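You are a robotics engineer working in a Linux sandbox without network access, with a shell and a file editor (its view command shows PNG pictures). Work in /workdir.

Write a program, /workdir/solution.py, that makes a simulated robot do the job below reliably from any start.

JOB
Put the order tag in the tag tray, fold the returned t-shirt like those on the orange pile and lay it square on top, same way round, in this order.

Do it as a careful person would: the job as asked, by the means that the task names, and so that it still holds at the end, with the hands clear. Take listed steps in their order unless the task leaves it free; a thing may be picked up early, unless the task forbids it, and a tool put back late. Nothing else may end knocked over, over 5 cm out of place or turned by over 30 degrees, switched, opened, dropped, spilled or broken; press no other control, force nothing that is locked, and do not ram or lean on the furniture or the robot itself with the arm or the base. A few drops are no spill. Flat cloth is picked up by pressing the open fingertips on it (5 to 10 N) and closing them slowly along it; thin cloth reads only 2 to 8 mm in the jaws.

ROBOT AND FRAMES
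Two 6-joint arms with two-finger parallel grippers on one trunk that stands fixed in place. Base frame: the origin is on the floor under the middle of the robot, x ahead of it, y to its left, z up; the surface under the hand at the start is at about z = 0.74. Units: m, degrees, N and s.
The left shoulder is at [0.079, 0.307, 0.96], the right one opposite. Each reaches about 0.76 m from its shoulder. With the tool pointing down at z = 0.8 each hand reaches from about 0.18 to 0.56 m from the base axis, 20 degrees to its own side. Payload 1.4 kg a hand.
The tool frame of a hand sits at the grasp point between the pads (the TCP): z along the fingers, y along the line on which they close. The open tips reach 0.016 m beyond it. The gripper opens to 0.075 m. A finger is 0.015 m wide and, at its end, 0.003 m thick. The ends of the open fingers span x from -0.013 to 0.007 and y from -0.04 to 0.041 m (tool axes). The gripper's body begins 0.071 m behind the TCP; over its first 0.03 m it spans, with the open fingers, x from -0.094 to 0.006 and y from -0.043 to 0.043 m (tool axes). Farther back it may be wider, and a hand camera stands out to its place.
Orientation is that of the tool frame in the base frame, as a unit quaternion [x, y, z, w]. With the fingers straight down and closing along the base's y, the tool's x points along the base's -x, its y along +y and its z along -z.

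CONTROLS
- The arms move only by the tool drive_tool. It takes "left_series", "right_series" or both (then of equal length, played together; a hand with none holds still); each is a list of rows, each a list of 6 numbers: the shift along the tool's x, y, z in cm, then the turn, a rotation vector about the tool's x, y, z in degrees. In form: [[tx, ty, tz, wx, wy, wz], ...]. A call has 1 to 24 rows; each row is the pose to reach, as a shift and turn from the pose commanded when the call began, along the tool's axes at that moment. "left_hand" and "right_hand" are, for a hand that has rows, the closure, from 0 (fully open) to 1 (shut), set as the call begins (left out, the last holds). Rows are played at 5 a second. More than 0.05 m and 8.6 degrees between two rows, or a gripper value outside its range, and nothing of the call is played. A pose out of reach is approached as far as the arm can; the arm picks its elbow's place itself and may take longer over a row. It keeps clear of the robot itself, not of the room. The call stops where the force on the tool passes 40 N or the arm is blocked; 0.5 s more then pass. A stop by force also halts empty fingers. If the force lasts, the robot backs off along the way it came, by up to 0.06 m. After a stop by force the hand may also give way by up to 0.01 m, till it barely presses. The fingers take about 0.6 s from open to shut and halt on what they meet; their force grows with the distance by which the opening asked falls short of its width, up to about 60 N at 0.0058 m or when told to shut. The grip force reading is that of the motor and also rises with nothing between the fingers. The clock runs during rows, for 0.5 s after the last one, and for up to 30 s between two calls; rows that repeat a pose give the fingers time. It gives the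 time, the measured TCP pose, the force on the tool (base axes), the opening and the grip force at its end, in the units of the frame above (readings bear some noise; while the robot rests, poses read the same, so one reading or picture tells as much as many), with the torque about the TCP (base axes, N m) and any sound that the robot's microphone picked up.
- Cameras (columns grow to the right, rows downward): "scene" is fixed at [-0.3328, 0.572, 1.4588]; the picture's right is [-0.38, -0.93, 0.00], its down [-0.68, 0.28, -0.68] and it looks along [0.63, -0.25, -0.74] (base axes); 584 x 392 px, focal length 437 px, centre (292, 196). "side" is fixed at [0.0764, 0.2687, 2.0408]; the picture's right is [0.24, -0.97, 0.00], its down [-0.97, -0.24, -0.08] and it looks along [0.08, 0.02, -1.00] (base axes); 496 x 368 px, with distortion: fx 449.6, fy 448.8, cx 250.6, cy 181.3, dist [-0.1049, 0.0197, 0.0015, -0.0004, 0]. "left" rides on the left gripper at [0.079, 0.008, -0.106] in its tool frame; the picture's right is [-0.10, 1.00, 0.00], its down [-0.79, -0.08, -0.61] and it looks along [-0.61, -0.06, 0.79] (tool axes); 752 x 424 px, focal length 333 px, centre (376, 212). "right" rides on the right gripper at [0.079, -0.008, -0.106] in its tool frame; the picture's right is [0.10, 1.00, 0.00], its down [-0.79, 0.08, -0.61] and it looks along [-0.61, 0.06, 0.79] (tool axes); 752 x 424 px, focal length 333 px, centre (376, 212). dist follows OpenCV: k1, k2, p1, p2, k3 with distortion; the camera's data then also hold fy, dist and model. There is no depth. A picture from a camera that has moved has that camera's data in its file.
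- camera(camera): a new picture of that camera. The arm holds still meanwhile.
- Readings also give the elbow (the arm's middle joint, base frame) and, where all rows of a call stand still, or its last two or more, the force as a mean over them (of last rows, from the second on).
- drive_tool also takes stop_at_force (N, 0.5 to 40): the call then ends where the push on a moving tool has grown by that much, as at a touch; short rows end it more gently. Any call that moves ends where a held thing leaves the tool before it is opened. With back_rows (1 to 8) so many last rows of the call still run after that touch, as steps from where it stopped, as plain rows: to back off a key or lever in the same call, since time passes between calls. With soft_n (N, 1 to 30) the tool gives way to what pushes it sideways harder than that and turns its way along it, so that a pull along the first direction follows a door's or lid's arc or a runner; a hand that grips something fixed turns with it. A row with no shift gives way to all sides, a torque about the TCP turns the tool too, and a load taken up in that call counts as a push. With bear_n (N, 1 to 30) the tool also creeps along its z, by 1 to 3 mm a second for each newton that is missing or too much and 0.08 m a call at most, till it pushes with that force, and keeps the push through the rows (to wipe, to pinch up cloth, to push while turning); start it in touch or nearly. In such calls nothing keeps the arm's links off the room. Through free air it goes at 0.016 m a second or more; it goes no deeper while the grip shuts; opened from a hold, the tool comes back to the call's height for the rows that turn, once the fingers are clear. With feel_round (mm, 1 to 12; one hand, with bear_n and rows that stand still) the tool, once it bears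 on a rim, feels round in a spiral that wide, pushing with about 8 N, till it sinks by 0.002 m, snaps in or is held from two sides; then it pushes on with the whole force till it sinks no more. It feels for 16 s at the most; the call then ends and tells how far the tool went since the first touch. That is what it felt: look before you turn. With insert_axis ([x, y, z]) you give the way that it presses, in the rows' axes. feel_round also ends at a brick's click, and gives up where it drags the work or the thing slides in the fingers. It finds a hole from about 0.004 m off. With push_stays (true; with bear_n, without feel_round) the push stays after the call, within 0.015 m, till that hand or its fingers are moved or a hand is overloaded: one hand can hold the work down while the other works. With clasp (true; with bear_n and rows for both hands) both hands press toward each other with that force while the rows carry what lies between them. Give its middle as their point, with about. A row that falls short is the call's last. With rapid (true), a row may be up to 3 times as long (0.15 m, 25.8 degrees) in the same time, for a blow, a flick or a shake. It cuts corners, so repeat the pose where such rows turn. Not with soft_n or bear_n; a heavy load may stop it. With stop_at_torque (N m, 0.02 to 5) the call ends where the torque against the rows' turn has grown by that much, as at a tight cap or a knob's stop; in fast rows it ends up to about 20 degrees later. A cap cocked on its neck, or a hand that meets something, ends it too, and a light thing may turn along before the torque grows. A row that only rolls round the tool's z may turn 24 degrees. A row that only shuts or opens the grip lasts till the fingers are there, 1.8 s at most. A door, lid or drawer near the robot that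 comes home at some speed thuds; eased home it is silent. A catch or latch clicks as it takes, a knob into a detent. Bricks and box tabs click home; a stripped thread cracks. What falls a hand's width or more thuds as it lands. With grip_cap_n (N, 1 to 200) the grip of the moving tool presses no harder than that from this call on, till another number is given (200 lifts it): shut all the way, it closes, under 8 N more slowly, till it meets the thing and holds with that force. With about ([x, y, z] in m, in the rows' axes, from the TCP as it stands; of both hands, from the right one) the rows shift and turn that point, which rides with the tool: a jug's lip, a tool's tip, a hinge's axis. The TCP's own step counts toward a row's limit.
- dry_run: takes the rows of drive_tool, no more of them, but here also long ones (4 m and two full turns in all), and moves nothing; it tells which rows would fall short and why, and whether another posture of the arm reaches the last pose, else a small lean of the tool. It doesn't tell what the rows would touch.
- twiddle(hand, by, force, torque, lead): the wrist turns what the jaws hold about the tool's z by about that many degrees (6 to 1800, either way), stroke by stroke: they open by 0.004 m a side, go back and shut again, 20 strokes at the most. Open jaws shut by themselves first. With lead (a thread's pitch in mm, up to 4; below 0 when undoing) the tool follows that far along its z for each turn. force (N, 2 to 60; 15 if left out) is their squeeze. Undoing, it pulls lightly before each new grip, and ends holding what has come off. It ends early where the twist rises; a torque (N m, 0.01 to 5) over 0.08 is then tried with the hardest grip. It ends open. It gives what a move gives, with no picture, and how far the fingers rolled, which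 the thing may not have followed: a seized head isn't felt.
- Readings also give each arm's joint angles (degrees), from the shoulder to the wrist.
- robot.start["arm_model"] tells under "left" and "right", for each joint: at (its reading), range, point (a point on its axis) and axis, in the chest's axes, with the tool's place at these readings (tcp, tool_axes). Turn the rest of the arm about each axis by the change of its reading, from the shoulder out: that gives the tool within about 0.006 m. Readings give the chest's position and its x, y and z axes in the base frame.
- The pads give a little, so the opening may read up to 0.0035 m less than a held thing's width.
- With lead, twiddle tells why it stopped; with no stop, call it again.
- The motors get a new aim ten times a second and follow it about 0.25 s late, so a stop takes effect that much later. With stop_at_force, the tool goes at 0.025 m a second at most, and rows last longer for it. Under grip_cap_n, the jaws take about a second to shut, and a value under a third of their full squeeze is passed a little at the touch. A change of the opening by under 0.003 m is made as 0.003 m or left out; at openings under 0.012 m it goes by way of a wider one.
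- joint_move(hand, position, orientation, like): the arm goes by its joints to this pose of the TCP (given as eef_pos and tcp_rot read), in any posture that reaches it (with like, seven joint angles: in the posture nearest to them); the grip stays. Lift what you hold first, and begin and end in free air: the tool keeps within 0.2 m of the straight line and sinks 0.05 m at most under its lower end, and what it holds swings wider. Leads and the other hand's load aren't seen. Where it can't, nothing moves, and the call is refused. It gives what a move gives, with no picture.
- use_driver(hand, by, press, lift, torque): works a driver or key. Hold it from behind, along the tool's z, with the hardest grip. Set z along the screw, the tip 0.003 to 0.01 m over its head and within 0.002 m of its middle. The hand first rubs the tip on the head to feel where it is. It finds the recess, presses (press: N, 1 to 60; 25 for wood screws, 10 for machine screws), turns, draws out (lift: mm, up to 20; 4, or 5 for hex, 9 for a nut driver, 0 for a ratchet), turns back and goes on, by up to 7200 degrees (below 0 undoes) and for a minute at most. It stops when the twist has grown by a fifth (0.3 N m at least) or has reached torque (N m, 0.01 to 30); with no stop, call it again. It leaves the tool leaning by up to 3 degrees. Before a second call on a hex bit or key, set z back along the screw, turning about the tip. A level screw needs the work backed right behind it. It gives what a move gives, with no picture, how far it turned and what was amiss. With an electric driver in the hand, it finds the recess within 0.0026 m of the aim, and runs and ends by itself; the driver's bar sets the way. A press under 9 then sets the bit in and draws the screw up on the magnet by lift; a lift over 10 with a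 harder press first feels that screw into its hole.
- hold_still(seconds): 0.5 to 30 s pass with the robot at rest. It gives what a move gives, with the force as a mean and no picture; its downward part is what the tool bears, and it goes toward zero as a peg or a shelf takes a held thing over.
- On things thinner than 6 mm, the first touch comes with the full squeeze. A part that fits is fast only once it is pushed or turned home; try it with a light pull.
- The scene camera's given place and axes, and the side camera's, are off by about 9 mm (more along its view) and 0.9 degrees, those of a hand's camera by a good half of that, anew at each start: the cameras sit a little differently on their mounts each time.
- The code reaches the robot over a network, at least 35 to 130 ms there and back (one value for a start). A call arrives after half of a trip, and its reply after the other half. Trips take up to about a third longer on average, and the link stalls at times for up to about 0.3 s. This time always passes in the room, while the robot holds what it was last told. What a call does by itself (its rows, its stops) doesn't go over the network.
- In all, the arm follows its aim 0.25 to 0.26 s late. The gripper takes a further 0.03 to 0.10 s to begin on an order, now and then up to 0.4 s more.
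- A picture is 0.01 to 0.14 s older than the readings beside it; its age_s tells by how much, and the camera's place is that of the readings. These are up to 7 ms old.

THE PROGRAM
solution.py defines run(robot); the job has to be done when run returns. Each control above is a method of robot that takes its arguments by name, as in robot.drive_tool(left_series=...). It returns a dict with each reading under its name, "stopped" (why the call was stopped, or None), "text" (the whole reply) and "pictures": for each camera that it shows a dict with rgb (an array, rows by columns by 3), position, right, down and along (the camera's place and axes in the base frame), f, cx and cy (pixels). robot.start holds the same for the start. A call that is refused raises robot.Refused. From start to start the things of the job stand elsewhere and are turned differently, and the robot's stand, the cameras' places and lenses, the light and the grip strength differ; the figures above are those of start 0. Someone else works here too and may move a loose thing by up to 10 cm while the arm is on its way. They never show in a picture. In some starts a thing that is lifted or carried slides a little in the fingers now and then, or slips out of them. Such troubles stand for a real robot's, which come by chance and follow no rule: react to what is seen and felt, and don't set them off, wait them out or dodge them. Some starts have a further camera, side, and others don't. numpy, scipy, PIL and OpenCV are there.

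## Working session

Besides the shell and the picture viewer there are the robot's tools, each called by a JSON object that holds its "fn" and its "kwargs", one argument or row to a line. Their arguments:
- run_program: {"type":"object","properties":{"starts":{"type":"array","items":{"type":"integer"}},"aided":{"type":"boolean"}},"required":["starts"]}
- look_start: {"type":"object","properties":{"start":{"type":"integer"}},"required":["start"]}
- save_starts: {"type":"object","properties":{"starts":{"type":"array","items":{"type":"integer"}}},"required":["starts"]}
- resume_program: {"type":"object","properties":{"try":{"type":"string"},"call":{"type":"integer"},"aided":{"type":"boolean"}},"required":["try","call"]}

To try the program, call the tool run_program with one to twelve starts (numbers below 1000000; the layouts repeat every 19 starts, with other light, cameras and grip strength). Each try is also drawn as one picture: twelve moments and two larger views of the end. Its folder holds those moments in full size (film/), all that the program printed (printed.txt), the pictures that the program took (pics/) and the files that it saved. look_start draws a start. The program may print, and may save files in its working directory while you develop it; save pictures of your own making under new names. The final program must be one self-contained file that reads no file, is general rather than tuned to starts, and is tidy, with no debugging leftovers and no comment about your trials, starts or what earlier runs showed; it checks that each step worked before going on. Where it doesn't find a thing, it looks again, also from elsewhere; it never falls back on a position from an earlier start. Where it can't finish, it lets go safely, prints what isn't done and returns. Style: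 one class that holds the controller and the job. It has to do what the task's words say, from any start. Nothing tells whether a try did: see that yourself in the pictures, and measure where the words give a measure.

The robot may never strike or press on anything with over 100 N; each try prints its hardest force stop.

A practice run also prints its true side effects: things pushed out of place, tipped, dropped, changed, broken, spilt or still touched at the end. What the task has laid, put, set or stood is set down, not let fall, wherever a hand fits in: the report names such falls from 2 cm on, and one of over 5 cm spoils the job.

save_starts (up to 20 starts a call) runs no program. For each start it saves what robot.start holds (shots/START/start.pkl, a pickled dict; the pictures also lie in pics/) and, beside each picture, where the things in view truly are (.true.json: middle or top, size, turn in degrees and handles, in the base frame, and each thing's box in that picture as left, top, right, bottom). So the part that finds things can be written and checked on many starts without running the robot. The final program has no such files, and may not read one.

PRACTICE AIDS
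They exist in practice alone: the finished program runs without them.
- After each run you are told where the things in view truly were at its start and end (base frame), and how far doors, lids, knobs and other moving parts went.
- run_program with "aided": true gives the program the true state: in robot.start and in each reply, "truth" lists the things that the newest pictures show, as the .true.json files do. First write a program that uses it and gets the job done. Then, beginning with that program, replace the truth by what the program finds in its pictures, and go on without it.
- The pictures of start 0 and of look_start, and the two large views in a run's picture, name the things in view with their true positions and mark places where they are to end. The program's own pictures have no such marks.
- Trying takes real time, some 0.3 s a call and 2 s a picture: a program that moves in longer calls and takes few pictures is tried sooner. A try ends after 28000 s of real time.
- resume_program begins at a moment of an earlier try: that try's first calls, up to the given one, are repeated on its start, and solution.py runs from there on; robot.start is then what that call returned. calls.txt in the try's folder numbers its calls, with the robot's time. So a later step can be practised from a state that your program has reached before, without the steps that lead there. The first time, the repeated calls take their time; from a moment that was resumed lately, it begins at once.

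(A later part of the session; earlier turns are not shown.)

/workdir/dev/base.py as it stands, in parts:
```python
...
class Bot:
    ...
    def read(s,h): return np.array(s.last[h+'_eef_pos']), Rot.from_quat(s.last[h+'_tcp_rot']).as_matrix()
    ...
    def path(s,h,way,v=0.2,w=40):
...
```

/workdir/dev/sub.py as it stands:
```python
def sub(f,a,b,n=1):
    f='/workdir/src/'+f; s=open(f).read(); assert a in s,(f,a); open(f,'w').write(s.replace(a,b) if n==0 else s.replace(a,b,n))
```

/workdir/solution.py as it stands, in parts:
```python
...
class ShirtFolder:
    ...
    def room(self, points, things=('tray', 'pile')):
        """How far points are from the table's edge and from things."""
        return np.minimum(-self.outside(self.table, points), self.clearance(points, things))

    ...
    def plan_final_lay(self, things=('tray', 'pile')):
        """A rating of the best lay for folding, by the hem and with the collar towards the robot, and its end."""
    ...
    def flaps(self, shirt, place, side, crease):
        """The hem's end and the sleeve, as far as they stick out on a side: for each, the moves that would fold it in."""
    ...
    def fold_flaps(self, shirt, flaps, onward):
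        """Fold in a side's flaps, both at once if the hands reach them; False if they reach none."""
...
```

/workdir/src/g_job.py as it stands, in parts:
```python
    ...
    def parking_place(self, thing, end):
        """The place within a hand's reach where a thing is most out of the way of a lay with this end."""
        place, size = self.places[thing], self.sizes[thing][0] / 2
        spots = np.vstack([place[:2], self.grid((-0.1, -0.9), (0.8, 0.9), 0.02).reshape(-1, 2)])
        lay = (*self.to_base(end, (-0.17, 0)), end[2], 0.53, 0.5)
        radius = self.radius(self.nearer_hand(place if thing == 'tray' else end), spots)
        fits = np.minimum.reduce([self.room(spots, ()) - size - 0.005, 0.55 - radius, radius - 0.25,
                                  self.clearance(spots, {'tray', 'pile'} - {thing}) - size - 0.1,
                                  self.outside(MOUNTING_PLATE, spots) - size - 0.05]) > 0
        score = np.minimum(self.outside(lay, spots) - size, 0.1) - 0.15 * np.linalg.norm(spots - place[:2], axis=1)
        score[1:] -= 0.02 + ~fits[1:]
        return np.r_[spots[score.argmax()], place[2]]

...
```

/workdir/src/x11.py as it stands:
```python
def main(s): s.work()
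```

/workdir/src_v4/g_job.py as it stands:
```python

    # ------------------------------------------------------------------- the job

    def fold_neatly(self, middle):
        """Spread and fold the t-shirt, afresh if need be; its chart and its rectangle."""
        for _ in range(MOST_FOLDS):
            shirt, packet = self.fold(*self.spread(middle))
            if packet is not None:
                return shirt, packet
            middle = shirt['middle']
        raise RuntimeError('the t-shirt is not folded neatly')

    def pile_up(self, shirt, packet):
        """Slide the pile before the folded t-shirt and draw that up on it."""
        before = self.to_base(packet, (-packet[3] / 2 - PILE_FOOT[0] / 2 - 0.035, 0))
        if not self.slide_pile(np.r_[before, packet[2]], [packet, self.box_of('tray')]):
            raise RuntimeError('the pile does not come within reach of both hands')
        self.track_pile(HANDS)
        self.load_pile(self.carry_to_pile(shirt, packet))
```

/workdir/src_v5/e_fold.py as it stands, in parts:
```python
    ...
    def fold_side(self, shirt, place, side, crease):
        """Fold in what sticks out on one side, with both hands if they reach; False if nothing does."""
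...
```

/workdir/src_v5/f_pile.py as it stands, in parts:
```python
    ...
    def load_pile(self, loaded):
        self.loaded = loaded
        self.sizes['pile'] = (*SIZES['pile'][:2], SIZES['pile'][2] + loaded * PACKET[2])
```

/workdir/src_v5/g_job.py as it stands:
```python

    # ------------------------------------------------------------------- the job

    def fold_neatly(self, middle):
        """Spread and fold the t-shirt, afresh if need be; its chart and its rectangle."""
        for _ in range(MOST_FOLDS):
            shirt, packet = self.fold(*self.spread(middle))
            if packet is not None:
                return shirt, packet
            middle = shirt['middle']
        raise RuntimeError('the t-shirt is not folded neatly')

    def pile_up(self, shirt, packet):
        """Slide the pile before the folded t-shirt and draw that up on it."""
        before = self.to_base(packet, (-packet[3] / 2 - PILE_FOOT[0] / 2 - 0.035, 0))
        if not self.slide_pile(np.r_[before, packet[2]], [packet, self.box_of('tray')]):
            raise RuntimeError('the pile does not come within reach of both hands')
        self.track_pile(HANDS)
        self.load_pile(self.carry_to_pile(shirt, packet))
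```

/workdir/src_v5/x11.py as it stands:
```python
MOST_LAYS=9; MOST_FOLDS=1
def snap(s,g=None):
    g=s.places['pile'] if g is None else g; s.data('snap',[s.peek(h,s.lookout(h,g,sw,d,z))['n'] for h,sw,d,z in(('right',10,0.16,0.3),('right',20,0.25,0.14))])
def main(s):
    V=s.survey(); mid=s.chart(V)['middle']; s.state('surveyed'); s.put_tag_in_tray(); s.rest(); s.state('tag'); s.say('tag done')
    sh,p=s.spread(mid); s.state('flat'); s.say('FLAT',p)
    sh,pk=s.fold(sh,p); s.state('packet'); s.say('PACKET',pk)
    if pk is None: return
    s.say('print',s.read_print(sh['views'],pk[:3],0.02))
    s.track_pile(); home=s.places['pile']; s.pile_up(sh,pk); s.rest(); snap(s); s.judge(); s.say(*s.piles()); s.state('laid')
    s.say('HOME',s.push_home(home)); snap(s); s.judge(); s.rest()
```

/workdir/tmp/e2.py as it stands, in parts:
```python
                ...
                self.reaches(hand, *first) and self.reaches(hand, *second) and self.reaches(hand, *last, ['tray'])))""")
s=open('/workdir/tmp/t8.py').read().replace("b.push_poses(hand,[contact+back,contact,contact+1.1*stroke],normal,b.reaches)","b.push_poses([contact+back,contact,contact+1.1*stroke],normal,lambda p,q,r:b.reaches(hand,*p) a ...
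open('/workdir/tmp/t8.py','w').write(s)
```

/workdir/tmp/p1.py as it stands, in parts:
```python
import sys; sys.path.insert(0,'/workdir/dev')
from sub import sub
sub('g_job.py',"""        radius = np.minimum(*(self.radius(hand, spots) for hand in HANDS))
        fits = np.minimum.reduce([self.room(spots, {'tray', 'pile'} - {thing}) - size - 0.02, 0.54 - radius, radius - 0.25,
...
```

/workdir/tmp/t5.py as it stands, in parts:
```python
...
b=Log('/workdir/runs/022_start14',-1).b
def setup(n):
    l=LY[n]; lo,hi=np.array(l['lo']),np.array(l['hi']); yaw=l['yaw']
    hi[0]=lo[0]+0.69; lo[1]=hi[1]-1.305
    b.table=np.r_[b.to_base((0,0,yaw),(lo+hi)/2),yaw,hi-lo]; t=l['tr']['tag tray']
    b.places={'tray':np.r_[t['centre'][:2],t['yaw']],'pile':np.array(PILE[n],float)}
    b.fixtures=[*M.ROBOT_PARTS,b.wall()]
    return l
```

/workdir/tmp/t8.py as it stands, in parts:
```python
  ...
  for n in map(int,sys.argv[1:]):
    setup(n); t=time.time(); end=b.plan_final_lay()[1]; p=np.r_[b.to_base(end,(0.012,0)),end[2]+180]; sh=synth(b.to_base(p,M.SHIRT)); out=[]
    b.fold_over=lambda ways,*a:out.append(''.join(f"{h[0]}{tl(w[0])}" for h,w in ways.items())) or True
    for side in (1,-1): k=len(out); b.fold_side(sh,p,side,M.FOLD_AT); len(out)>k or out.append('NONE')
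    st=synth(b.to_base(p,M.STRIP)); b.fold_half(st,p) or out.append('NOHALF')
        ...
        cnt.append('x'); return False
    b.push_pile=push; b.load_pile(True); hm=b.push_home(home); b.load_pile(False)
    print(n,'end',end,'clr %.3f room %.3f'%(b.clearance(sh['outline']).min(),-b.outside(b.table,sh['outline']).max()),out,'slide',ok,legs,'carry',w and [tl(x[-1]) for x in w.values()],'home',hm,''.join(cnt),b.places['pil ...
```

View /workdir/tmp/m.png

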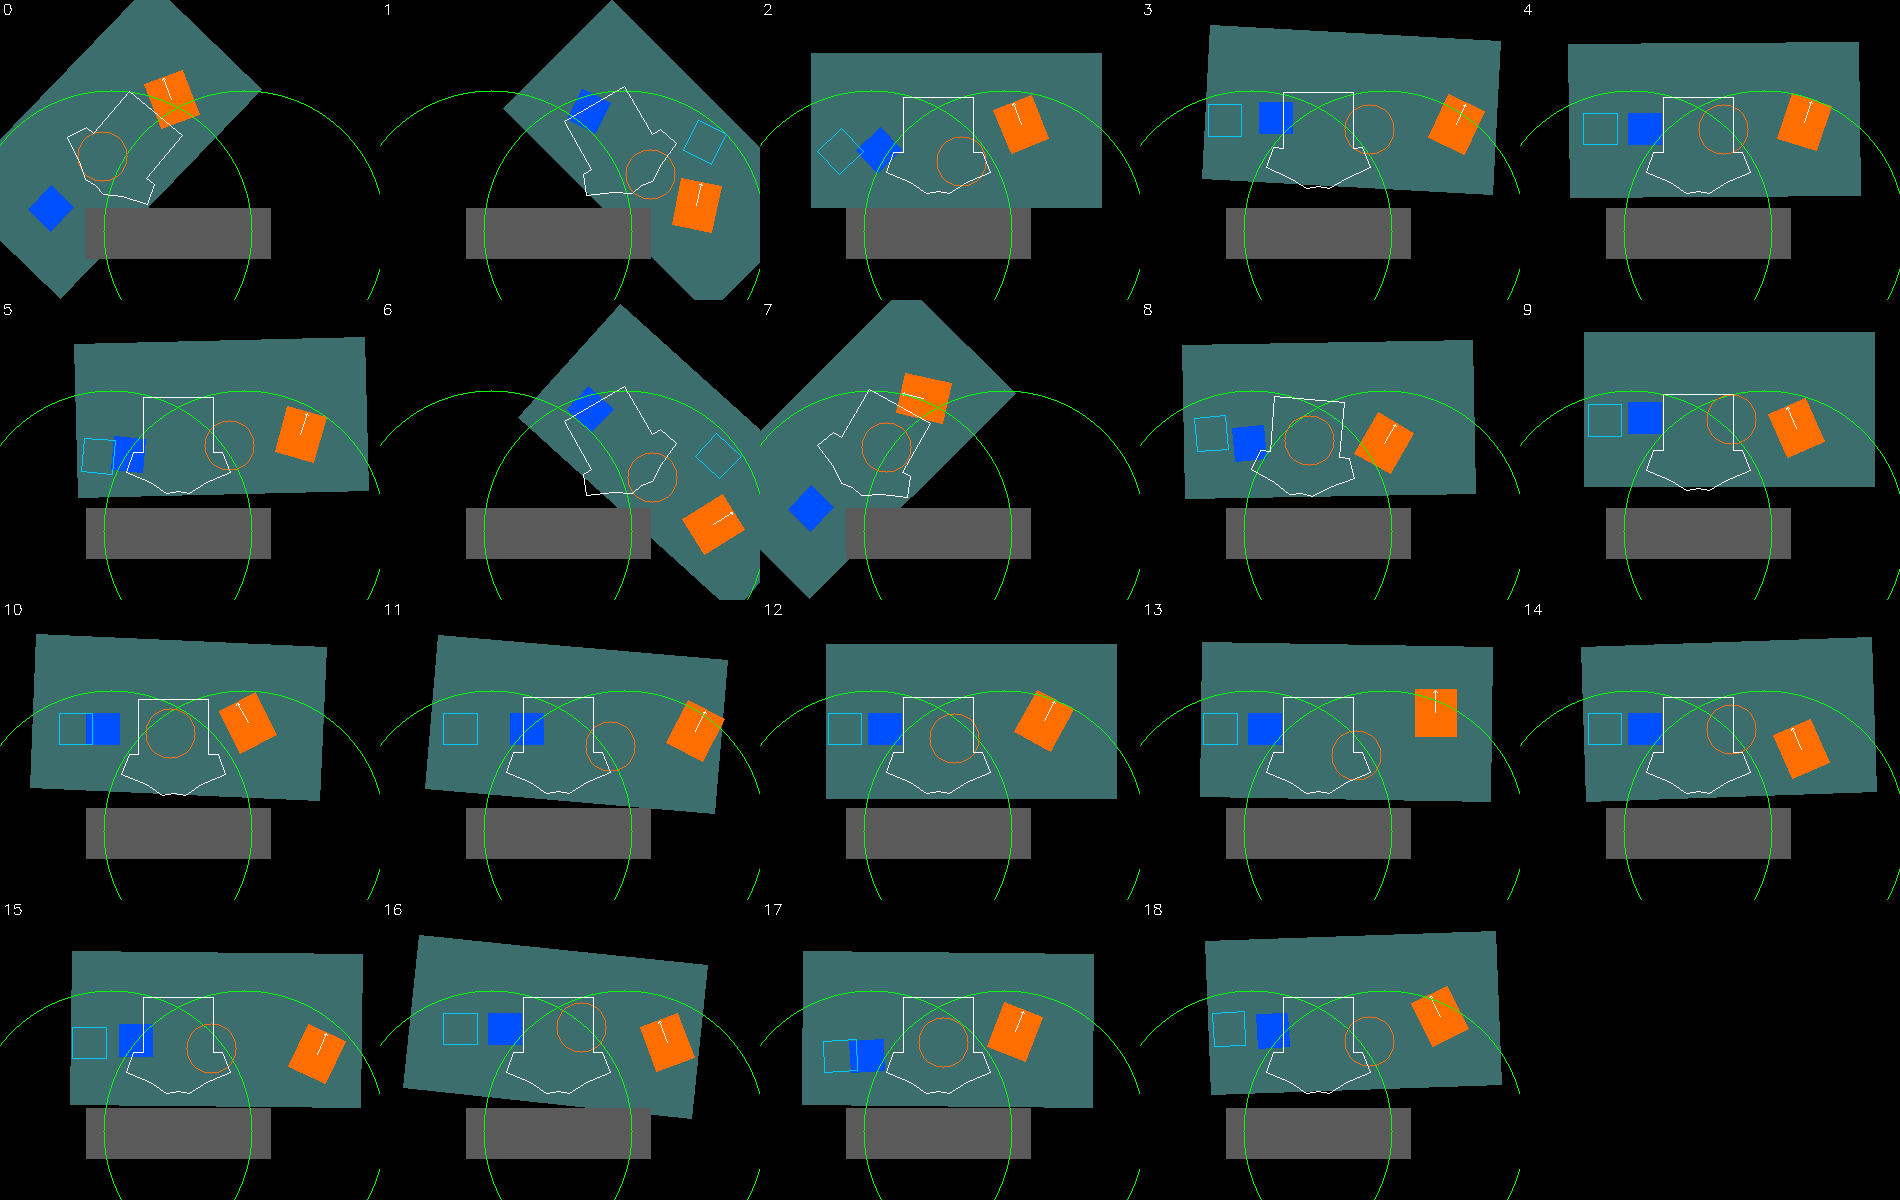

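```bash
cd /workdir/dev && python - <<'EOF'
import sys; sys.path.insert(0,'/workdir/dev')
from sub import sub
sub('g_job.py',"self.room(spots, ()) - size - 0.005","self.room(spots, ()) - size - 0.012")
s=open('/workdir/tmp/t8.py').read()
s=s.replace("b.fold_side(sh,p,side,M.FOLD_AT);","b.fold_flaps(sh,b.flaps(sh,p,side,M.FOLD_AT),p[2]-90*side);").replace("b.load_pile(True); ","").replace("; b.load_pile(False)","")
s=s.replace("setup(n); t=time.time();","setup(n); t=time.time(); b.places['tray']=b.parking_place('tray',b.plan_final_lay(['pile'])[1]);")
open('/workdir/tmp/t8.py','w').write(s)
EOF
../mk.sh src/x11.py; python -m pyflakes ../solution.py 2>&1 | head; for g in "2 3 4" "5 8 9" "10 11 12" "13 15 18" "1 6"; do OMP_NUM_THREADS=1 python ../tmp/t8.py $g > ../tmp/o_${g// /_}.txt 2>&1 & done; wait; cat ../tmp/o_2_3_4.txt ../tmp/o_5_8_9.txt ../tmp/o_10_11_12.txt ../tmp/o_13_15_18.txt ../tmp/o_1_6.txt; nproc; grep -n "print\|PACKET" ../runs/032_start14/trace.txt
```

```text
python3.13: No module named pyflakes
2 end [0.65 0.   0.  ] clr 0.095 room 0.060 ['l36r36', 'l36r36', 'l28r4'] slide True [[0.32, -0.2], 'r0', [0.32, 0.0], 'r0'] carry [28, 12] home True l8l8l8l8r8r8 [ 0.001 -0.001 -1.03 ] 18
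3 end [0.67 0.   0.  ] clr 0.147 room -0.022 ['l36r36', 'l36r36', 'l28r20'] slide True [[0.34, -0.16], 'r14', [0.34, 0.0], 'r0'] carry [12, 28] home True l8l8l8r8r8r8xr8r8r8 [-0.001  0.005 -0.809] 17
4 end [0.65 0.   0.  ] clr 0.166 room 0.013 ['l36r36', 'l36r36', 'l28r4'] slide True [[0.32, -0.18], 'r2', [0.32, 0.0], 'r0'] carry [28, 12] home True l8l8l8r8r8r8r8r4 [-0.     0.    -0.654] 18
5 end [0.65 0.   0.  ] clr 0.061 room 0.005 ['l36r36', 'l36r36', 'l28r4'] slide True [[0.32, -0.18], 'r4', [0.32, 0.0], 'r0'] carry [28, 12] home True l8l8l8l8r8r8r8r8 [-0.001 -0.     0.609] 21
8 end [ 0.64  0.04 -5.  ] clr 0.036 room 0.000 ['l36r36', 'l36', 'l36r12'] slide True [[0.3, -0.14], 'r0', [0.31, 0.07], 'r0'] carry [28, 12] home True l8l8l8l8r8xr8r4r4 [-0.    -0.001 -0.116] 26
9 end [0.66 0.   0.  ] clr 0.158 room -0.025 ['l36r36', 'l36r36', 'l4r36'] slide True [[0.34, -0.2], 'r0', [0.33, 0.0], 'r0'] carry [28, 12] home True l8l8l8r8r8r8r4 [ 0.    -0.     1.059] 12
10 end [0.64 0.02 0.  ] clr 0.045 room -0.011 ['l36r36', 'l36r36', 'l12r28'] slide True [[0.32, -0.2], 'r0', [0.31, 0.02], 'r0'] carry [28, 12] home True l8l8l8l8xxr8r8 [-0.007  0.002 -0.238] 28
11 end [0.65 0.   0.  ] clr 0.166 room 0.024 ['l36r36', 'l36r36', 'l28r4'] slide True [[0.32, -0.18], 'r10', [0.32, 0.0], 'r0'] carry [28, 12] home True l8l8l8r8r8r8r8r8r8 [-0.     0.    -0.831] 19
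12 end [0.65 0.   0.  ] clr 0.128 room 0.020 ['l36r36', 'l36r36', 'l28r4'] slide True [[0.32, -0.18], 'r4', [0.32, 0.0], 'r0'] carry [28, 12] home True l8l8l8l8r8r8xr8r8 [0.003 0.    2.116] 13
13 end [0.65 0.   0.  ] clr 0.147 room 0.018 ['l36r36', 'l36r36', 'l28r4'] slide True [[0.32, -0.18], 'r14', [0.32, 0.0], 'r0'] carry [28, 12] home True l8l8l8l8r8r8r8r8 [ 0.001  0.001 -1.849] 22
15 end [0.65 0.   0.  ] clr 0.088 room 0.053 ['l36r36', 'l36r36', 'l28r4'] slide True [[0.32, -0.16], 'r0', [0.32, 0.0], 'r0'] carry [28, 12] home True l8l8l8r8r8r8r8r8r4 [-0.001 -0.001  0.503] 18
18 end [0.65 0.   0.  ] clr 0.129 room -0.016 ['l36r36', 'l36r36', 'l20r28'] slide True [[0.32, -0.18], 'r14', [0.32, 0.0], 'r0'] carry [28, 12] home True l8l8l8l8r8r8r8r8 [-0.001  0.003  0.185] 17
1 end [ 0.62 -0.17 30.  ] clr 0.040 room -0.013 ['r36', 'r36', 'NOHALF'] slide True [[0.33, -0.34], 'r0'] carry None home True r8r8r8r8r8 [ 0.004 -0.005 -0.937] 48
6 end [ 0.62 -0.17 30.  ] clr 0.099 room -0.054 ['r36', 'r36', 'NOHALF'] slide True [[0.33, -0.34], 'r0'] carry None home True r8r8r8r8r4r8r8 [-0.001  0.001  1.37 ] 23
2
27:[282] t=431/1246 PACKET [ 0.606 -0.008 -7.121  0.201  0.213]
28:[282] t=431/1246 print [  0.622  -0.03  -10.922]
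```

{"fn": "run_program", "kwargs": {
  "starts": [21,22,23,24,27,28,29,30,31,32,34,37],
  "aided": true
}}

```text
start 21: the program ran to its end; ended at 903 s after 652 calls; force stops 1, the hardest at 40 N; side effects: none; picture: runs/034_start21/film.png
truly, at the start (base frame, m): order tag middle [0.246, 0.316, 0.749], turned -34.0 degrees; tray top [0.426, 0.266, 0.744], turned -46.0 degrees; returned t-shirt middle [0.374, -0.103, 0.762], its own corners (two of the hem, then the upper outer ends) [[0.319, -0.106, 0.743], [0.38, -0.099, 0.742], [0.382, -0.173, 0.741], [0.375, 0.02, 0.742]], the middle of its top edge [0.429, -0.087, 0.742], 22% lying open; tag tray middle [0.426, 0.266, 0.757], turned -46.0 degrees
truly, at the end (base frame, m): order tag middle [0.439, 0.238, 0.753], turned -96.0 degrees; tray top [0.426, 0.264, 0.744], turned -47.0 degrees; returned t-shirt middle [0.516, -0.381, 0.816], its own corners (two of the hem, then the upper outer ends) [[0.602, -0.335, 0.812], [0.619, -0.379, 0.812], [0.522, -0.426, 0.811], [0.495, -0.369, 0.819]], the middle of its top edge [0.626, -0.351, 0.804], 27% lying open; folded orange t-shirt middle [0.536, -0.369, 0.792], turned -67.0 degrees; tag tray middle [0.426, 0.264, 0.757], turned -47.0 degrees; folded orange t-shirt middle [0.545, -0.382, 0.771], turned -66.0 degrees; folded orange t-shirt middle [0.545, -0.379, 0.75], turned -66.0 degrees

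start 22: the program ran to its end; ended at 816 s after 605 calls; force stops 1, the hardest at 40 N; side effects: none; picture: runs/034_start22/film.png
truly, at the start (base frame, m): order tag middle [0.508, 0.039, 0.749], turned 97.0 degrees; tray top [0.57, 0.19, 0.744], turned -90.0 degrees; returned t-shirt middle [0.52, -0.23, 0.762], its own corners (two of the hem, then the upper outer ends) [[0.484, -0.273, 0.743], [0.521, -0.223, 0.742], [0.576, -0.273, 0.741], [0.432, -0.145, 0.742]], the middle of its top edge [0.547, -0.179, 0.742], 22% lying open; tag tray middle [0.57, 0.19, 0.757], turned -90.0 degrees
truly, at the end (base frame, m): order tag middle [0.574, 0.188, 0.753], turned 80.0 degrees; tray top [0.572, 0.188, 0.744], turned -90.0 degrees; returned t-shirt middle [0.519, -0.611, 0.818], its own corners (two of the hem, then the upper outer ends) [[0.627, -0.581, 0.811], [0.549, -0.705, 0.821], [0.498, -0.598, 0.811], [0.537, -0.556, 0.812]], the middle of its top edge [0.62, -0.668, 0.805], 27% lying open; ear plug box middle [0.43, 0.723, 0.783], turned -88.0 degrees; folded orange t-shirt middle [0.545, -0.621, 0.792], turned -116.0 degrees; folded orange t-shirt middle [0.543, -0.626, 0.771], turned -115.0 degrees

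start 23: the program ran to its end; ended at 664 s after 466 calls; force stops 0; side effects: rn tray was pushed out of place; picture: runs/034_start23/film.png
truly, at the start (base frame, m): order tag middle [0.39, 0.147, 0.749], turned 71.0 degrees; tray top [0.52, 0.24, 0.744], turned -90.0 degrees; returned t-shirt middle [0.519, -0.112, 0.762], its own corners (two of the hem, then the upper outer ends) [[0.477, -0.148, 0.743], [0.522, -0.106, 0.742], [0.567, -0.164, 0.741], [0.447, -0.013, 0.742]], the middle of its top edge [0.554, -0.067, 0.742], 22% lying open; tag tray middle [0.52, 0.24, 0.757], turned -90.0 degrees
truly, at the end (base frame, m): order tag middle [0.516, 0.408, 0.753], turned 129.0 degrees; tray top [0.514, 0.401, 0.744], turned -89.0 degrees; returned t-shirt middle [0.392, -0.073, 0.747], its own corners (two of the hem, then the upper outer ends) [[0.607, 0.067, 0.756], [0.588, -0.217, 0.748], [0.283, -0.275, 0.741], [0.242, 0.084, 0.755]], the middle of its top edge [0.309, -0.063, 0.742], 77% lying open; folded orange t-shirt middle [0.552, -0.478, 0.792], turned -108.0 degrees; folded orange t-shirt middle [0.552, -0.488, 0.771], turned -107.0 degrees; folded orange t-shirt middle [0.559, -0.482, 0.75], turned -109.0 degrees; ear plug box middle [0.38, 0.773, 0.783], turned -88.0 degrees; tag tray middle [0.514, 0.401, 0.757], turned -89.0 degrees

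start 24: the program ran to its end; ended at 901 s after 665 calls; force stops 0; side effects: none; picture: runs/034_start24/film.png
truly, at the start (base frame, m): order tag middle [0.308, -0.063, 0.749], turned -10.0 degrees; tray top [0.406, 0.225, 0.744], turned -5.0 degrees; returned t-shirt middle [0.447, -0.23, 0.762], its own corners (two of the hem, then the upper outer ends) [[0.392, -0.236, 0.743], [0.453, -0.226, 0.742], [0.458, -0.299, 0.741], [0.443, -0.107, 0.742]], the middle of its top edge [0.502, -0.212, 0.742], 22% lying open; tag tray middle [0.406, 0.225, 0.757], turned -5.0 degrees
truly, at the end (base frame, m): order tag middle [0.413, 0.222, 0.753], turned 81.0 degrees; tray top [0.41, 0.223, 0.744], turned -5.0 degrees; returned t-shirt middle [0.487, -0.534, 0.819], its own corners (two of the hem, then the upper outer ends) [[0.577, -0.542, 0.806], [0.552, -0.582, 0.824], [0.485, -0.512, 0.821], [0.458, -0.509, 0.816]], the middle of its top edge [0.584, -0.558, 0.811], 24% lying open; ear plug box middle [0.38, 0.673, 0.783], turned -88.0 degrees; folded orange t-shirt middle [0.506, -0.547, 0.792], turned -106.0 degrees; folded orange t-shirt middle [0.508, -0.564, 0.771], turned -106.0 degrees; folded orange t-shirt middle [0.51, -0.564, 0.75], turned -106.0 degrees; tag tray middle [0.41, 0.223, 0.757], turned -5.0 degrees

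start 27: the program ran to its end; ended at 912 s after 644 calls; force stops 0; side effects: rn tray was pushed out of place; rn pile was pushed out of place; picture: runs/034_start27/film.png
truly, at the start (base frame, m): order tag middle [0.288, 0.207, 0.749], turned -154.0 degrees; tray top [0.456, 0.311, 0.744], turned -175.0 degrees; returned t-shirt middle [0.469, 0.04, 0.762], its own corners (two of the hem, then the upper outer ends) [[0.422, 0.011, 0.743], [0.472, 0.046, 0.742], [0.509, -0.017, 0.741], [0.411, 0.149, 0.742]], the middle of its top edge [0.51, 0.08, 0.742], 22% lying open; tag tray middle [0.456, 0.311, 0.757], turned -175.0 degrees; folded orange t-shirt middle [0.457, -0.298, 0.792], turned -120.0 degrees; folded orange t-shirt middle [0.454, -0.301, 0.771], turned -119.0 degrees; folded orange t-shirt middle [0.462, -0.299, 0.75], turned -122.0 degrees
truly, at the end (base frame, m): order tag middle [0.575, 0.514, 0.753], turned -87.0 degrees; tray top [0.57, 0.51, 0.744], turned -175.0 degrees; returned t-shirt middle [0.514, 0.233, 0.748], its own corners (two of the hem, then the upper outer ends) [[0.774, 0.207, 0.744], [0.605, 0.032, 0.744], [0.324, 0.136, 0.741], [0.505, 0.37, 0.741]], the middle of its top edge [0.37, 0.368, 0.742], 73% lying open; tag tray middle [0.57, 0.51, 0.757], turned -175.0 degrees

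start 28: the program ran to its end; ended at 695 s after 515 calls; force stops 0; side effects: none; picture: runs/034_start28/film.png
truly, at the start (base frame, m): order tag middle [0.377, 0.306, 0.749], turned -157.0 degrees; tray top [0.57, 0.24, 0.744], turned -90.0 degrees; returned t-shirt middle [0.564, -0.151, 0.762], its own corners (two of the hem, then the upper outer ends) [[0.509, -0.155, 0.743], [0.57, -0.147, 0.742], [0.573, -0.221, 0.741], [0.563, -0.028, 0.742]], the middle of its top edge [0.619, -0.134, 0.742], 22% lying open; tag tray middle [0.57, 0.24, 0.757], turned -90.0 degrees; folded orange t-shirt middle [0.526, -0.443, 0.792], turned -66.0 degrees
truly, at the end (base frame, m): order tag middle [0.575, 0.236, 0.753], turned -8.0 degrees; tray top [0.574, 0.24, 0.744], turned -90.0 degrees; returned t-shirt middle [0.502, -0.448, 0.817], its own corners (two of the hem, then the upper outer ends) [[0.573, -0.402, 0.817], [0.593, -0.449, 0.811], [0.518, -0.496, 0.811], [0.446, -0.394, 0.815]], the middle of its top edge [0.613, -0.408, 0.804], 27% lying open; folded orange t-shirt middle [0.52, -0.442, 0.792], turned -69.0 degrees; folded orange t-shirt middle [0.528, -0.453, 0.771], turned -67.0 degrees; folded orange t-shirt middle [0.529, -0.453, 0.75], turned -67.0 degrees; ear plug box middle [0.43, 0.773, 0.783], turned -88.0 degrees

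start 29: the program ran to its end; ended at 701 s after 499 calls; force stops 0; side effects: rn tray was pushed out of place; picture: runs/034_start29/film.png
truly, at the start (base frame, m): order tag middle [0.348, 0.186, 0.749], turned 33.0 degrees; tray top [0.52, 0.34, 0.744], turned -90.0 degrees; returned t-shirt middle [0.501, 0.033, 0.762], its own corners (two of the hem, then the upper outer ends) [[0.448, 0.017, 0.743], [0.506, 0.038, 0.742], [0.524, -0.033, 0.741], [0.475, 0.153, 0.742]], the middle of its top edge [0.552, 0.06, 0.742], 22% lying open; tag tray middle [0.52, 0.34, 0.757], turned -90.0 degrees; folded orange t-shirt middle [0.549, -0.314, 0.792], turned -64.0 degrees; folded orange t-shirt middle [0.555, -0.323, 0.771], turned -62.0 degrees; folded orange t-shirt middle [0.557, -0.315, 0.75], turned -65.0 degrees
truly, at the end (base frame, m): order tag middle [0.529, 0.45, 0.753], turned 95.0 degrees; tray top [0.529, 0.447, 0.744], turned -90.0 degrees; returned t-shirt middle [0.464, -0.003, 0.747], its own corners (two of the hem, then the upper outer ends) [[0.672, 0.137, 0.749], [0.669, -0.096, 0.744], [0.365, -0.136, 0.741], [0.344, 0.123, 0.741]], the middle of its top edge [0.273, -0.021, 0.742], 81% lying open; folded orange t-shirt middle [0.549, -0.314, 0.792], turned -64.0 degrees; tag tray middle [0.529, 0.447, 0.757], turned -90.0 degrees; folded orange t-shirt middle [0.555, -0.323, 0.771], turned -62.0 degrees

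start 30: the program ran to its end; ended at 711 s after 504 calls; force stops 0; side effects: none; picture: runs/034_start30/film.png
truly, at the start (base frame, m): order tag middle [0.348, -0.019, 0.749], turned -177.0 degrees; tray top [0.52, 0.14, 0.744], turned -90.0 degrees; returned t-shirt middle [0.444, -0.234, 0.762], its own corners (two of the hem, then the upper outer ends) [[0.389, -0.238, 0.743], [0.45, -0.23, 0.742], [0.453, -0.303, 0.741], [0.443, -0.111, 0.742]], the middle of its top edge [0.499, -0.217, 0.742], 22% lying open; tag tray middle [0.52, 0.14, 0.757], turned -90.0 degrees
truly, at the end (base frame, m): order tag middle [0.526, 0.141, 0.753], turned -168.0 degrees; tray top [0.523, 0.144, 0.744], turned -90.0 degrees; returned t-shirt middle [0.467, 0.018, 0.748], its own corners (two of the hem, then the upper outer ends) [[0.633, 0.136, 0.742], [0.689, -0.008, 0.759], [0.34, -0.045, 0.759], [0.393, 0.145, 0.741]], the middle of its top edge [0.27, -0.009, 0.743], 54% lying open; folded orange t-shirt middle [0.512, -0.617, 0.792], turned -118.0 degrees; folded orange t-shirt middle [0.51, -0.621, 0.771], turned -117.0 degrees; folded orange t-shirt middle [0.517, -0.618, 0.75], turned -120.0 degrees
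Not done: fold and pile (an arm is held up on its way).

start 31: the program ran to its end; ended at 2452 s after 2126 calls; force stops 20, the hardest at 53 N; side effects: rn pile tipped; rn pile tipped; rn pile was pushed out of place; rn pile was pushed out of place; rn pile was pushed out of place; picture: runs/034_start31/film.png
truly, at the start (base frame, m): order tag middle [0.343, 0.293, 0.749], turned 46.0 degrees; tray top [0.52, 0.24, 0.744], turned -90.0 degrees; returned t-shirt middle [0.477, -0.071, 0.762], its own corners (two of the hem, then the upper outer ends) [[0.43, -0.101, 0.743], [0.48, -0.065, 0.742], [0.518, -0.128, 0.741], [0.418, 0.037, 0.742]], the middle of its top edge [0.518, -0.03, 0.742], 22% lying open; tag tray middle [0.52, 0.24, 0.757], turned -90.0 degrees
truly, at the end (base frame, m): order tag middle [0.528, 0.244, 0.753], turned 81.0 degrees; tray top [0.526, 0.244, 0.744], turned -90.0 degrees; returned t-shirt middle [0.498, -0.214, 0.757], its own corners (two of the hem, then the upper outer ends) [[0.336, -0.244, 0.762], [0.363, -0.322, 0.757], [0.652, -0.327, 0.751], [0.567, -0.132, 0.742]], the middle of its top edge [0.639, -0.186, 0.742], 55% lying open; ear plug box middle [0.38, 0.773, 0.783], turned -88.0 degrees
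Not done: fold and pile (the pile is not to be seen).
Not done: put pile back (the pile is not to be seen).

start 32: the program ran to its end; ended at 653 s after 457 calls; force stops 0; side effects: rn tray was pushed out of place; picture: runs/034_start32/film.png
truly, at the start (base frame, m): order tag middle [0.33, 0.279, 0.749], turned -76.0 degrees; tray top [0.52, 0.24, 0.744], turned -90.0 degrees; returned t-shirt middle [0.403, -0.171, 0.762], its own corners (two of the hem, then the upper outer ends) [[0.35, -0.188, 0.743], [0.408, -0.166, 0.742], [0.427, -0.237, 0.741], [0.376, -0.052, 0.742]], the middle of its top edge [0.453, -0.143, 0.742], 22% lying open; tag tray middle [0.52, 0.24, 0.757], turned -90.0 degrees
truly, at the end (base frame, m): order tag middle [0.558, 0.386, 0.753], turned -100.0 degrees; tray top [0.53, 0.406, 0.744], turned -90.0 degrees; returned t-shirt middle [0.521, -0.144, 0.746], its own corners (two of the hem, then the upper outer ends) [[0.608, 0.069, 0.76], [0.356, 0.05, 0.742], [0.355, -0.238, 0.741], [0.695, -0.232, 0.757]], the middle of its top edge [0.537, -0.326, 0.742], 87% lying open; tag tray middle [0.53, 0.406, 0.757], turned -90.0 degrees

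start 34: the program ran to its end; ended at 703 s after 488 calls; force stops 0; side effects: rn tray was pushed out of place; picture: runs/034_start34/film.png
truly, at the start (base frame, m): order tag middle [0.422, 0.035, 0.749], turned 90.0 degrees; tray top [0.47, 0.19, 0.744], turned -90.0 degrees; returned t-shirt middle [0.434, -0.149, 0.762], its own corners (two of the hem, then the upper outer ends) [[0.396, -0.189, 0.743], [0.436, -0.142, 0.742], [0.487, -0.195, 0.741], [0.352, -0.058, 0.742]], the middle of its top edge [0.464, -0.1, 0.742], 22% lying open; tag tray middle [0.47, 0.19, 0.757], turned -90.0 degrees
truly, at the end (base frame, m): order tag middle [0.483, 0.349, 0.753], turned 77.0 degrees; tray top [0.479, 0.347, 0.744], turned -89.0 degrees; returned t-shirt middle [0.494, -0.018, 0.747], its own corners (two of the hem, then the upper outer ends) [[0.676, 0.121, 0.754], [0.706, -0.13, 0.755], [0.366, -0.145, 0.744], [0.395, 0.19, 0.75]], the middle of its top edge [0.293, -0.008, 0.742], 79% lying open; folded orange t-shirt middle [0.409, -0.625, 0.792], turned -115.0 degrees; folded orange t-shirt middle [0.407, -0.63, 0.771], turned -114.0 degrees; ear plug box middle [0.33, 0.723, 0.783], turned -88.0 degrees; folded orange t-shirt middle [0.415, -0.625, 0.75], turned -116.0 degrees; tag tray middle [0.479, 0.347, 0.757], turned -89.0 degrees; ear plug box middle [0.42, 0.723, 0.783], turned -88.0 degrees; loose tea box middle [0.33, 0.809, 0.786], turned -90.0 degrees; gauze box middle [0.51, 0.723, 0.787], turned -88.0 degrees

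start 37: the program ran to its end; ended at 868 s after 677 calls; force stops 0; side effects: rn tee on the floor; picture: runs/034_start37/film.png
truly, at the start (base frame, m): order tag middle [0.334, 0.178, 0.749], turned -40.0 degrees; tray top [0.514, 0.204, 0.744], turned -177.0 degrees; returned t-shirt middle [0.466, -0.232, 0.762], its own corners (two of the hem, then the upper outer ends) [[0.417, -0.257, 0.743], [0.47, -0.226, 0.742], [0.5, -0.293, 0.741], [0.419, -0.118, 0.742]], the middle of its top edge [0.511, -0.196, 0.742], 22% lying open; tag tray middle [0.514, 0.204, 0.757], turned -177.0 degrees
truly, at the end (base frame, m): order tag middle [0.523, 0.208, 0.753], turned -101.0 degrees; tray top [0.517, 0.207, 0.744], turned -178.0 degrees; returned t-shirt middle [0.237, 0.359, 0.018], its own corners (two of the hem, then the upper outer ends) [[0.319, 0.487, 0.016], [0.315, 0.452, 0.002], [0.347, 0.358, 0.021], [0.167, 0.357, 0.023]], the middle of its top edge [0.148, 0.245, 0.004], 29% lying open; ear plug box middle [0.43, 0.723, 0.783], turned -88.0 degrees; folded orange t-shirt middle [0.58, -0.548, 0.792], turned -64.0 degrees; folded orange t-shirt middle [0.586, -0.557, 0.771], turned -63.0 degrees
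Not done: fold and pile (the t-shirt is not to be seen).
```

```bash
cd /workdir; for n in 21 22 24 28; do echo "=== $n"; grep -v "pinch \|pile guess\|drag " runs/034_start$n/trace.txt | cut -c1-230; done
```

```text
=== 21
[0] t=0/0 STEP survey
[53] t=53/87 STEP put_tag_in_tray
[81] t=91/121 STEP fold_and_pile
[89] t=97/128 tray from [  0.434   0.257 132.071] to [  0.44    0.44  132.071]
[104] t=116/144 TRAY True [  0.442   0.441 131.94 ] [0.431, 0.446, 0.757] -47.0
[116] t=129/155 shirt area 0.031 open 0.22
[116] t=129/156 grasp any
[134] t=159/383 width 0.39
[134] t=159/384 lay 0.39 [ 0.31 -0.06  0.  ] 0.25
[152] t=188/529 shirt area 0.075 open 0.52
[152] t=188/529 grasp ('hem', 'hem', True)
[166] t=212/668 width 0.316
[166] t=212/669 lay 0.316 [0.65 0.   0.  ] -0.42
[184] t=240/773 shirt area 0.121 open 0.81
[184] t=240/773 grasp ('sleeve', 'hem', False)
[199] t=267/897 width 0.353
[199] t=267/898 lay 0.353 [ 6.30e-01  2.00e-02 -2.25e+01] -0.34
[217] t=294/991 shirt area 0.121 open 0.81
[217] t=294/992 grasp ('sleeve', 'hem', True)
[231] t=318/1111 width 0.336
[231] t=318/1112 lay 0.336 [  0.36   0.15 -30.  ] 0.34
[250] t=347/1213 shirt area 0.136 open 0.91
[250] t=347/1214 grasp ('hem', 'hem', True)
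[263] t=370/1322 width 0.279
[263] t=370/1323 lay 0.279 [0.65 0.   0.  ] -0.42
[281] t=397/1404 shirt area 0.123 open 0.82
[281] t=397/1405 grasp ('hem', 'hem', True)
[296] t=422/1518 width 0.261
[296] t=422/1519 lay 0.261 [0.65 0.   0.  ] -0.42
[314] t=450/1604 shirt area 0.119 open 0.79
[314] t=450/1604 grasp ('sleeve', 'sleeve', False)
[328] t=470/1721 width 0.396
[328] t=470/1722 lay 0.396 [ 0.22 -0.06  0.  ] 0.33
[346] t=495/1835 shirt area 0.12 open 0.81
[346] t=495/1836 grasp ('hem', 'hem', True)
[359] t=518/1940 width 0.289
[359] t=518/1940 lay 0.289 [0.65 0.   0.  ] -0.42
[377] t=544/2026 shirt area 0.142 open 0.94
[377] t=544/2027 FLAT [ 6.77000e-01 -2.00000e-03  1.80816e+02]
[405] t=587/2166 shirt area 0.099 open 0.66
[431] t=628/2303 shirt area 0.071 open 0.49
[431] t=628/2303 STRIP
[440] t=642/2336 EMPTY ['right']
[447] t=649/2368 EMPTY ['right']
[470] t=678/2474 shirt area 0.036 open 0.24
[470] t=678/2474 PACKET True [ 0.602  0.016 -1.251  0.204  0.175] out 0.007 sun [-0.03  -0.016 -0.148]
[474] t=681/2477 pile to [ 0.351  0.022 -1.251]
[524] t=730/2543 STOP stopped in row 2 (right hand): the force on the tool passed its limit at 40 N (the readings are from after the stop); the commanded pose is now the measured one
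[524] t=730/2543 SHORT right cmd [0.365 0.092 0.789] read [0.345 0.052 0.816] 10.398 [-4.4, -6.5, 8.8]
[531] t=740/2552 SLID True
[562] t=783/2654 INSPECT True [-0.051 -0.017 -0.872]
[562] t=783/2654 JUDGE corners [[-113, -86], [59, -120], [81, 81], [-111, 84]] neck [91, -17] own [[75, 7], [74, -42], [-34, -47], [-39, 15]] z [10, 10, 9, 17, 3] top 0.04
[562] t=783/2654 [ 0.356  0.033 -6.   ] [[6.0, -14.0, 2.0], [11.0, -12.0, 0.0]]
[562] t=783/2654 STEP put_pile_back
[631] t=878/2791 HOME True [ 0.    -0.002  0.197]
[635] t=882/2794 JUDGE corners [[-110, 86], [-124, -74], [57, -119], [82, 79]] neck [90, -19] own [[74, 6], [72, -42], [-35, -47], [-38, 16]] z [10, 10, 9, 17, 2] top 0.039
[635] t=882/2794 STEP put_tray_back
[635] t=882/2794 tray from [  0.442   0.441 131.94 ] to [  0.434   0.257 132.071]
[650] t=899/2806 TRAY True [  0.434   0.255 131.167] [0.426, 0.264, 0.757] -47.0
[650] t=899/2806 STEP rest
[652] t=903/2808 end
=== 22
[0] t=0/0 STEP survey
[49] t=48/67 STEP put_tag_in_tray
[77] t=86/99 STEP fold_and_pile
[85] t=92/108 tray from [ 0.57   0.183 88.996] to [ 0.44   0.36  88.996]
[100] t=114/128 TRAY True [ 0.451  0.359 88.875] [0.447, 0.363, 0.757] -90.0
[124] t=139/150 shirt area 0.032 open 0.22
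[124] t=139/150 grasp any
[134] t=156/270 width 0.164
[134] t=156/271 lay 0.164 [0.4 0.  0. ] 0.25
[153] t=189/429 shirt area 0.063 open 0.41
[153] t=189/429 grasp any
[167] t=208/560 width 0.393
[167] t=208/561 lay 0.393 [0.4 0.  0. ] 0.25
[185] t=232/652 shirt area 0.103 open 0.67
[185] t=232/652 grasp ('sleeve', 'hem', False)
[200] t=258/800 width 0.351
[200] t=258/801 lay 0.351 [ 0.66 -0.05 -7.5 ] -0.34
[218] t=288/898 shirt area 0.142 open 0.92
[218] t=288/898 grasp ('hem', 'hem', True)
[232] t=310/1014 width 0.279
[232] t=310/1015 lay 0.279 [0.67 0.   0.  ] -0.42
[250] t=336/1091 shirt area 0.122 open 0.79
[250] t=336/1091 grasp ('hem', 'hem', True)
[263] t=360/1228 width 0.251
[263] t=360/1229 lay 0.251 [0.67 0.   0.  ] -0.42
[281] t=386/1329 shirt area 0.13 open 0.84
[281] t=386/1329 FLAT [ 7.27000e-01 -2.00000e-03  1.79457e+02]
[306] t=420/1427 shirt area 0.103 open 0.67
[315] t=435/1472 EMPTY ['left']
[338] t=467/1611 shirt area 0.071 open 0.47
[338] t=467/1611 STRIP
[346] t=486/1656 EMPTY ['left']
[368] t=512/1764 shirt area 0.037 open 0.25
[368] t=512/1764 PACKET True [0.664 0.004 1.657 0.209 0.178] out 0.011 sun [-3.200e-02 -5.000e-03 -6.079e+00]
[372] t=516/1767 pile to [ 0.41  -0.003  1.657]
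[426] t=568/1852 STOP stopped in row 2 (right hand): the force on the tool passed its limit at 40 N (the readings are from after the stop); the commanded pose is now the measured one
[426] t=568/1852 SHORT right cmd [0.426 0.035 0.791] read [ 0.411 -0.001  0.818] 8.606 [-1.5, -1.7, -0.5]
[432] t=573/1859 SLID True
[462] t=614/2009 INSPECT True [-0.058  0.005 -3.423]
[462] t=614/2009 JUDGE corners [[-117, -92], [89, -62], [81, 79], [-115, 85]] neck [87, -10] own [[57, 73], [39, -73], [-52, 3], [-35, 57]] z [9, 19, 8, 10, 3] top 0.047
[462] t=614/2009 [ 0.418 -0.021 -4.   ] [[7.0, -17.0, 2.0], [11.0, -21.0, 0.0]]
[462] t=614/2009 STEP put_pile_back
[584] t=789/2357 HOME True [ 0.005 -0.002  0.108]
[588] t=792/2359 JUDGE corners [[-116, -97], [89, -62], [79, 79], [-117, 83]] neck [88, -9] own [[56, 72], [40, -74], [-52, 0], [-36, 55]] z [9, 19, 9, 10, 3] top 0.047
[588] t=792/2359 STEP put_tray_back
[588] t=792/2359 tray from [ 0.451  0.359 88.875] to [ 0.57   0.183 88.996]
[603] t=812/2374 TRAY True [ 0.573  0.181 88.961] [0.572, 0.188, 0.757] -90.0
[603] t=812/2374 STEP rest
[605] t=816/2376 end
=== 24
[0] t=0/0 STEP survey
[49] t=53/77 STEP put_tag_in_tray
[78] t=95/110 STEP fold_and_pile
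[86] t=102/117 tray from [ 0.401  0.229 -4.409] to [ 0.4    0.3   -4.409]
[101] t=119/131 TRAY True [ 0.402  0.302 -4.119] [0.409, 0.296, 0.757] -4.0
[125] t=146/156 shirt area 0.031 open 0.22
[125] t=146/156 grasp any
[133] t=157/192 EMPTY ['left']
[141] t=169/314 width 0.191
[141] t=169/315 lay 0.191 [ 0.35 -0.11  0.  ] 0.25
[160] t=197/450 shirt area 0.056 open 0.38
[160] t=197/450 grasp any
[174] t=218/570 width 0.386
[174] t=218/571 lay 0.386 [ 0.35 -0.11  0.  ] 0.25
[192] t=242/667 shirt area 0.072 open 0.47
[192] t=242/668 grasp ('hem', 'sleeve', True)
[206] t=262/752 width 0.362
[206] t=262/753 lay 0.362 [ 0.37 -0.24 30.  ] 0.34
[211] t=275/838 SHORT left cmd [ 0.257 -0.103  0.772] read [ 0.272 -0.097  0.77 ] 25.112 [2.4, 0.7, 7.0]
[224] t=290/858 shirt area 0.125 open 0.81
[224] t=290/858 grasp ('hem', 'sleeve', False)
[236] t=314/987 width 0.353
[236] t=314/988 lay 0.353 [ 0.64 -0.09 22.5 ] -0.34
[254] t=341/1069 shirt area 0.126 open 0.83
[254] t=341/1069 grasp ('hem', 'sleeve', True)
[267] t=360/1155 width 0.351
[267] t=360/1155 lay 0.351 [ 0.37 -0.24 30.  ] 0.34
[272] t=373/1237 SHORT left cmd [ 0.26  -0.108  0.772] read [ 0.277 -0.102  0.769] 22.961 [1.7, -0.6, 1.1]
[285] t=388/1257 shirt area 0.138 open 0.9
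[285] t=388/1258 grasp ('hem', 'hem', True)
[298] t=407/1329 width 0.285
[298] t=407/1330 lay 0.285 [ 0.64 -0.01  0.  ] -0.42
[316] t=435/1420 shirt area 0.126 open 0.82
[316] t=435/1420 grasp ('hem', 'hem', True)
[330] t=457/1512 width 0.266
[330] t=457/1512 lay 0.266 [ 0.64 -0.01  0.  ] -0.42
[348] t=485/1599 shirt area 0.128 open 0.83
[348] t=485/1600 grasp ('hem', 'hem', True)
[362] t=506/1724 width 0.262
[362] t=506/1725 lay 0.262 [ 0.64 -0.01  0.  ] -0.42
[380] t=534/1814 shirt area 0.129 open 0.84
[380] t=534/1814 FLAT [ 6.85000e-01 -2.20000e-02  1.77426e+02]
[406] t=571/1920 shirt area 0.104 open 0.68
[415] t=585/1974 EMPTY ['left']
[439] t=615/2108 shirt area 0.066 open 0.44
[439] t=615/2108 STRIP
[447] t=628/2139 EMPTY ['left', 'right']
[453] t=635/2167 EMPTY ['right']
[475] t=662/2270 shirt area 0.034 open 0.22
[475] t=662/2270 PACKET True [ 0.608 -0.024  0.533  0.202  0.168] out 0.011 sun [-0.039  0.018 -1.301]
[479] t=666/2273 pile to [ 0.357 -0.026  0.533]
[536] t=725/2349 SLID True
[567] t=768/2482 INSPECT True [-0.06   0.014 -1.978]
[567] t=768/2482 JUDGE corners [[-112, 87], [-110, -74], [99, -60], [85, 98]] neck [79, 13] own [[67, 26], [53, -19], [-30, 29], [-57, 25]] z [4, 22, 19, 14, 10] top 0.043
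[567] t=768/2482 [ 0.364 -0.034 -4.   ] [[8.0, -13.0, 0.0], [14.0, -11.0, -2.0]]
[567] t=768/2482 STEP put_pile_back
[644] t=877/2661 HOME True [ 0.013  0.    -0.937]
[648] t=880/2664 JUDGE corners [[-110, -76], [99, -62], [85, 96], [-114, 86]] neck [78, 11] own [[67, 24], [54, -21], [-30, 28], [-57, 23]] z [4, 22, 19, 14, 9] top 0.043
[648] t=880/2664 STEP put_tray_back
[648] t=880/2664 tray from [ 0.402  0.302 -4.119] to [ 0.401  0.229 -4.409]
[663] t=897/2677 TRAY True [ 0.404  0.228 -4.413] [0.41, 0.223, 0.757] -5.0
[663] t=897/2677 STEP rest
[665] t=901/2679 end
=== 28
[0] t=0/0 STEP survey
[49] t=51/73 STEP put_tag_in_tray
[77] t=90/109 STEP fold_and_pile
[85] t=97/116 tray from [ 0.577  0.242 90.184] to [ 0.58   0.4   90.184]
[100] t=118/133 TRAY True [ 0.584  0.4   90.241] [0.578, 0.397, 0.757] -90.0
[112] t=132/144 shirt area 0.032 open 0.22
[112] t=132/145 grasp any
[123] t=153/300 STOP stopped in row 1 (left hand): the held thing left the tool; the commanded pose is now the measured one
[123] t=153/300 SHORT left cmd [0.433 0.127 1.27 ] read [0.431 0.124 1.272] 0.54 [-1.2, 0.2, -2.4]
[123] t=153/300 SHORT right cmd [ 0.434 -0.131  1.271] read [ 0.433 -0.131  1.27 ] 0.496 [-0.8, -0.9, -2.4]
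[123] t=153/300 width None
[123] t=153/300 SETDOWN {'left': True, 'right': True}
[123] t=153/301 lay 0.252 [ 0.44 -0.02  0.  ] 0.2
[141] t=178/415 shirt area 0.034 open 0.24
[141] t=178/415 grasp any
[156] t=200/554 width 0.327
[156] t=200/555 lay 0.327 [0.4 0.  0. ] 0.25
[174] t=225/644 shirt area 0.107 open 0.71
[174] t=225/644 grasp ('sleeve', 'sleeve', False)
[189] t=250/774 width 0.454
[189] t=250/775 lay 0.454 [0.32 0.   0.  ] 0.33
[207] t=275/867 shirt area 0.105 open 0.69
[207] t=275/867 grasp ('hem', 'hem', True)
[220] t=298/971 width 0.3
[220] t=298/971 lay 0.3 [0.67 0.   0.  ] -0.42
[238] t=325/1050 shirt area 0.138 open 0.91
[238] t=325/1050 FLAT [ 7.04000e-01 -4.00000e-03  1.80921e+02]
[264] t=366/1190 shirt area 0.107 open 0.71
[289] t=399/1307 shirt area 0.074 open 0.49
[289] t=399/1307 STRIP
[297] t=412/1341 EMPTY ['right']
[319] t=440/1460 shirt area 0.039 open 0.25
[319] t=440/1460 PACKET True [ 0.627 -0.004  0.576  0.219  0.179] out 0.015 sun None
[323] t=443/1463 pile to [ 0.368 -0.007  0.576]
[379] t=501/1555 SLID True
[397] t=530/1643 EMPTY ['right']
[398] t=532/1657 STOP stopped in row 2 (right hand): the held thing left the tool; the commanded pose is now the measured one
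[398] t=532/1657 SHORT right cmd [ 0.518 -0.092  0.785] read [ 0.518 -0.093  0.782] 0.483 [-0.1, 0.5, -0.4]
[417] t=560/1798 INSPECT True [-0.042 -0.004 -0.81 ]
[417] t=560/1798 JUDGE corners [[-111, -82], [102, -73], [79, 91], [-114, 89]] neck [98, 0] own [[64, 20], [65, -32], [-22, -48], [-52, 72]] z [16, 9, 9, 13, 2] top 0.04
[417] t=560/1798 [ 0.367 -0.008 -3.   ] [[5.0, -12.0, 2.0], [10.0, -8.0, 0.0]]
[417] t=560/1798 STEP put_pile_back
[494] t=668/2059 HOME True [-0.003 -0.006 -1.999]
[498] t=672/2063 JUDGE corners [[-113, 87], [-112, -85], [102, -75], [79, 90]] neck [99, -2] own [[64, 18], [66, -33], [-21, -50], [-52, 71]] z [15, 9, 9, 13, 2] top 0.04
[498] t=672/2063 STEP put_tray_back
[498] t=672/2063 tray from [ 0.584  0.4   90.241] to [ 0.577  0.242 90.184]
[513] t=691/2082 TRAY True [ 0.581  0.241 90.503] [0.574, 0.24, 0.757] -90.0
[513] t=691/2082 STEP rest
[515] t=695/2085 end
```

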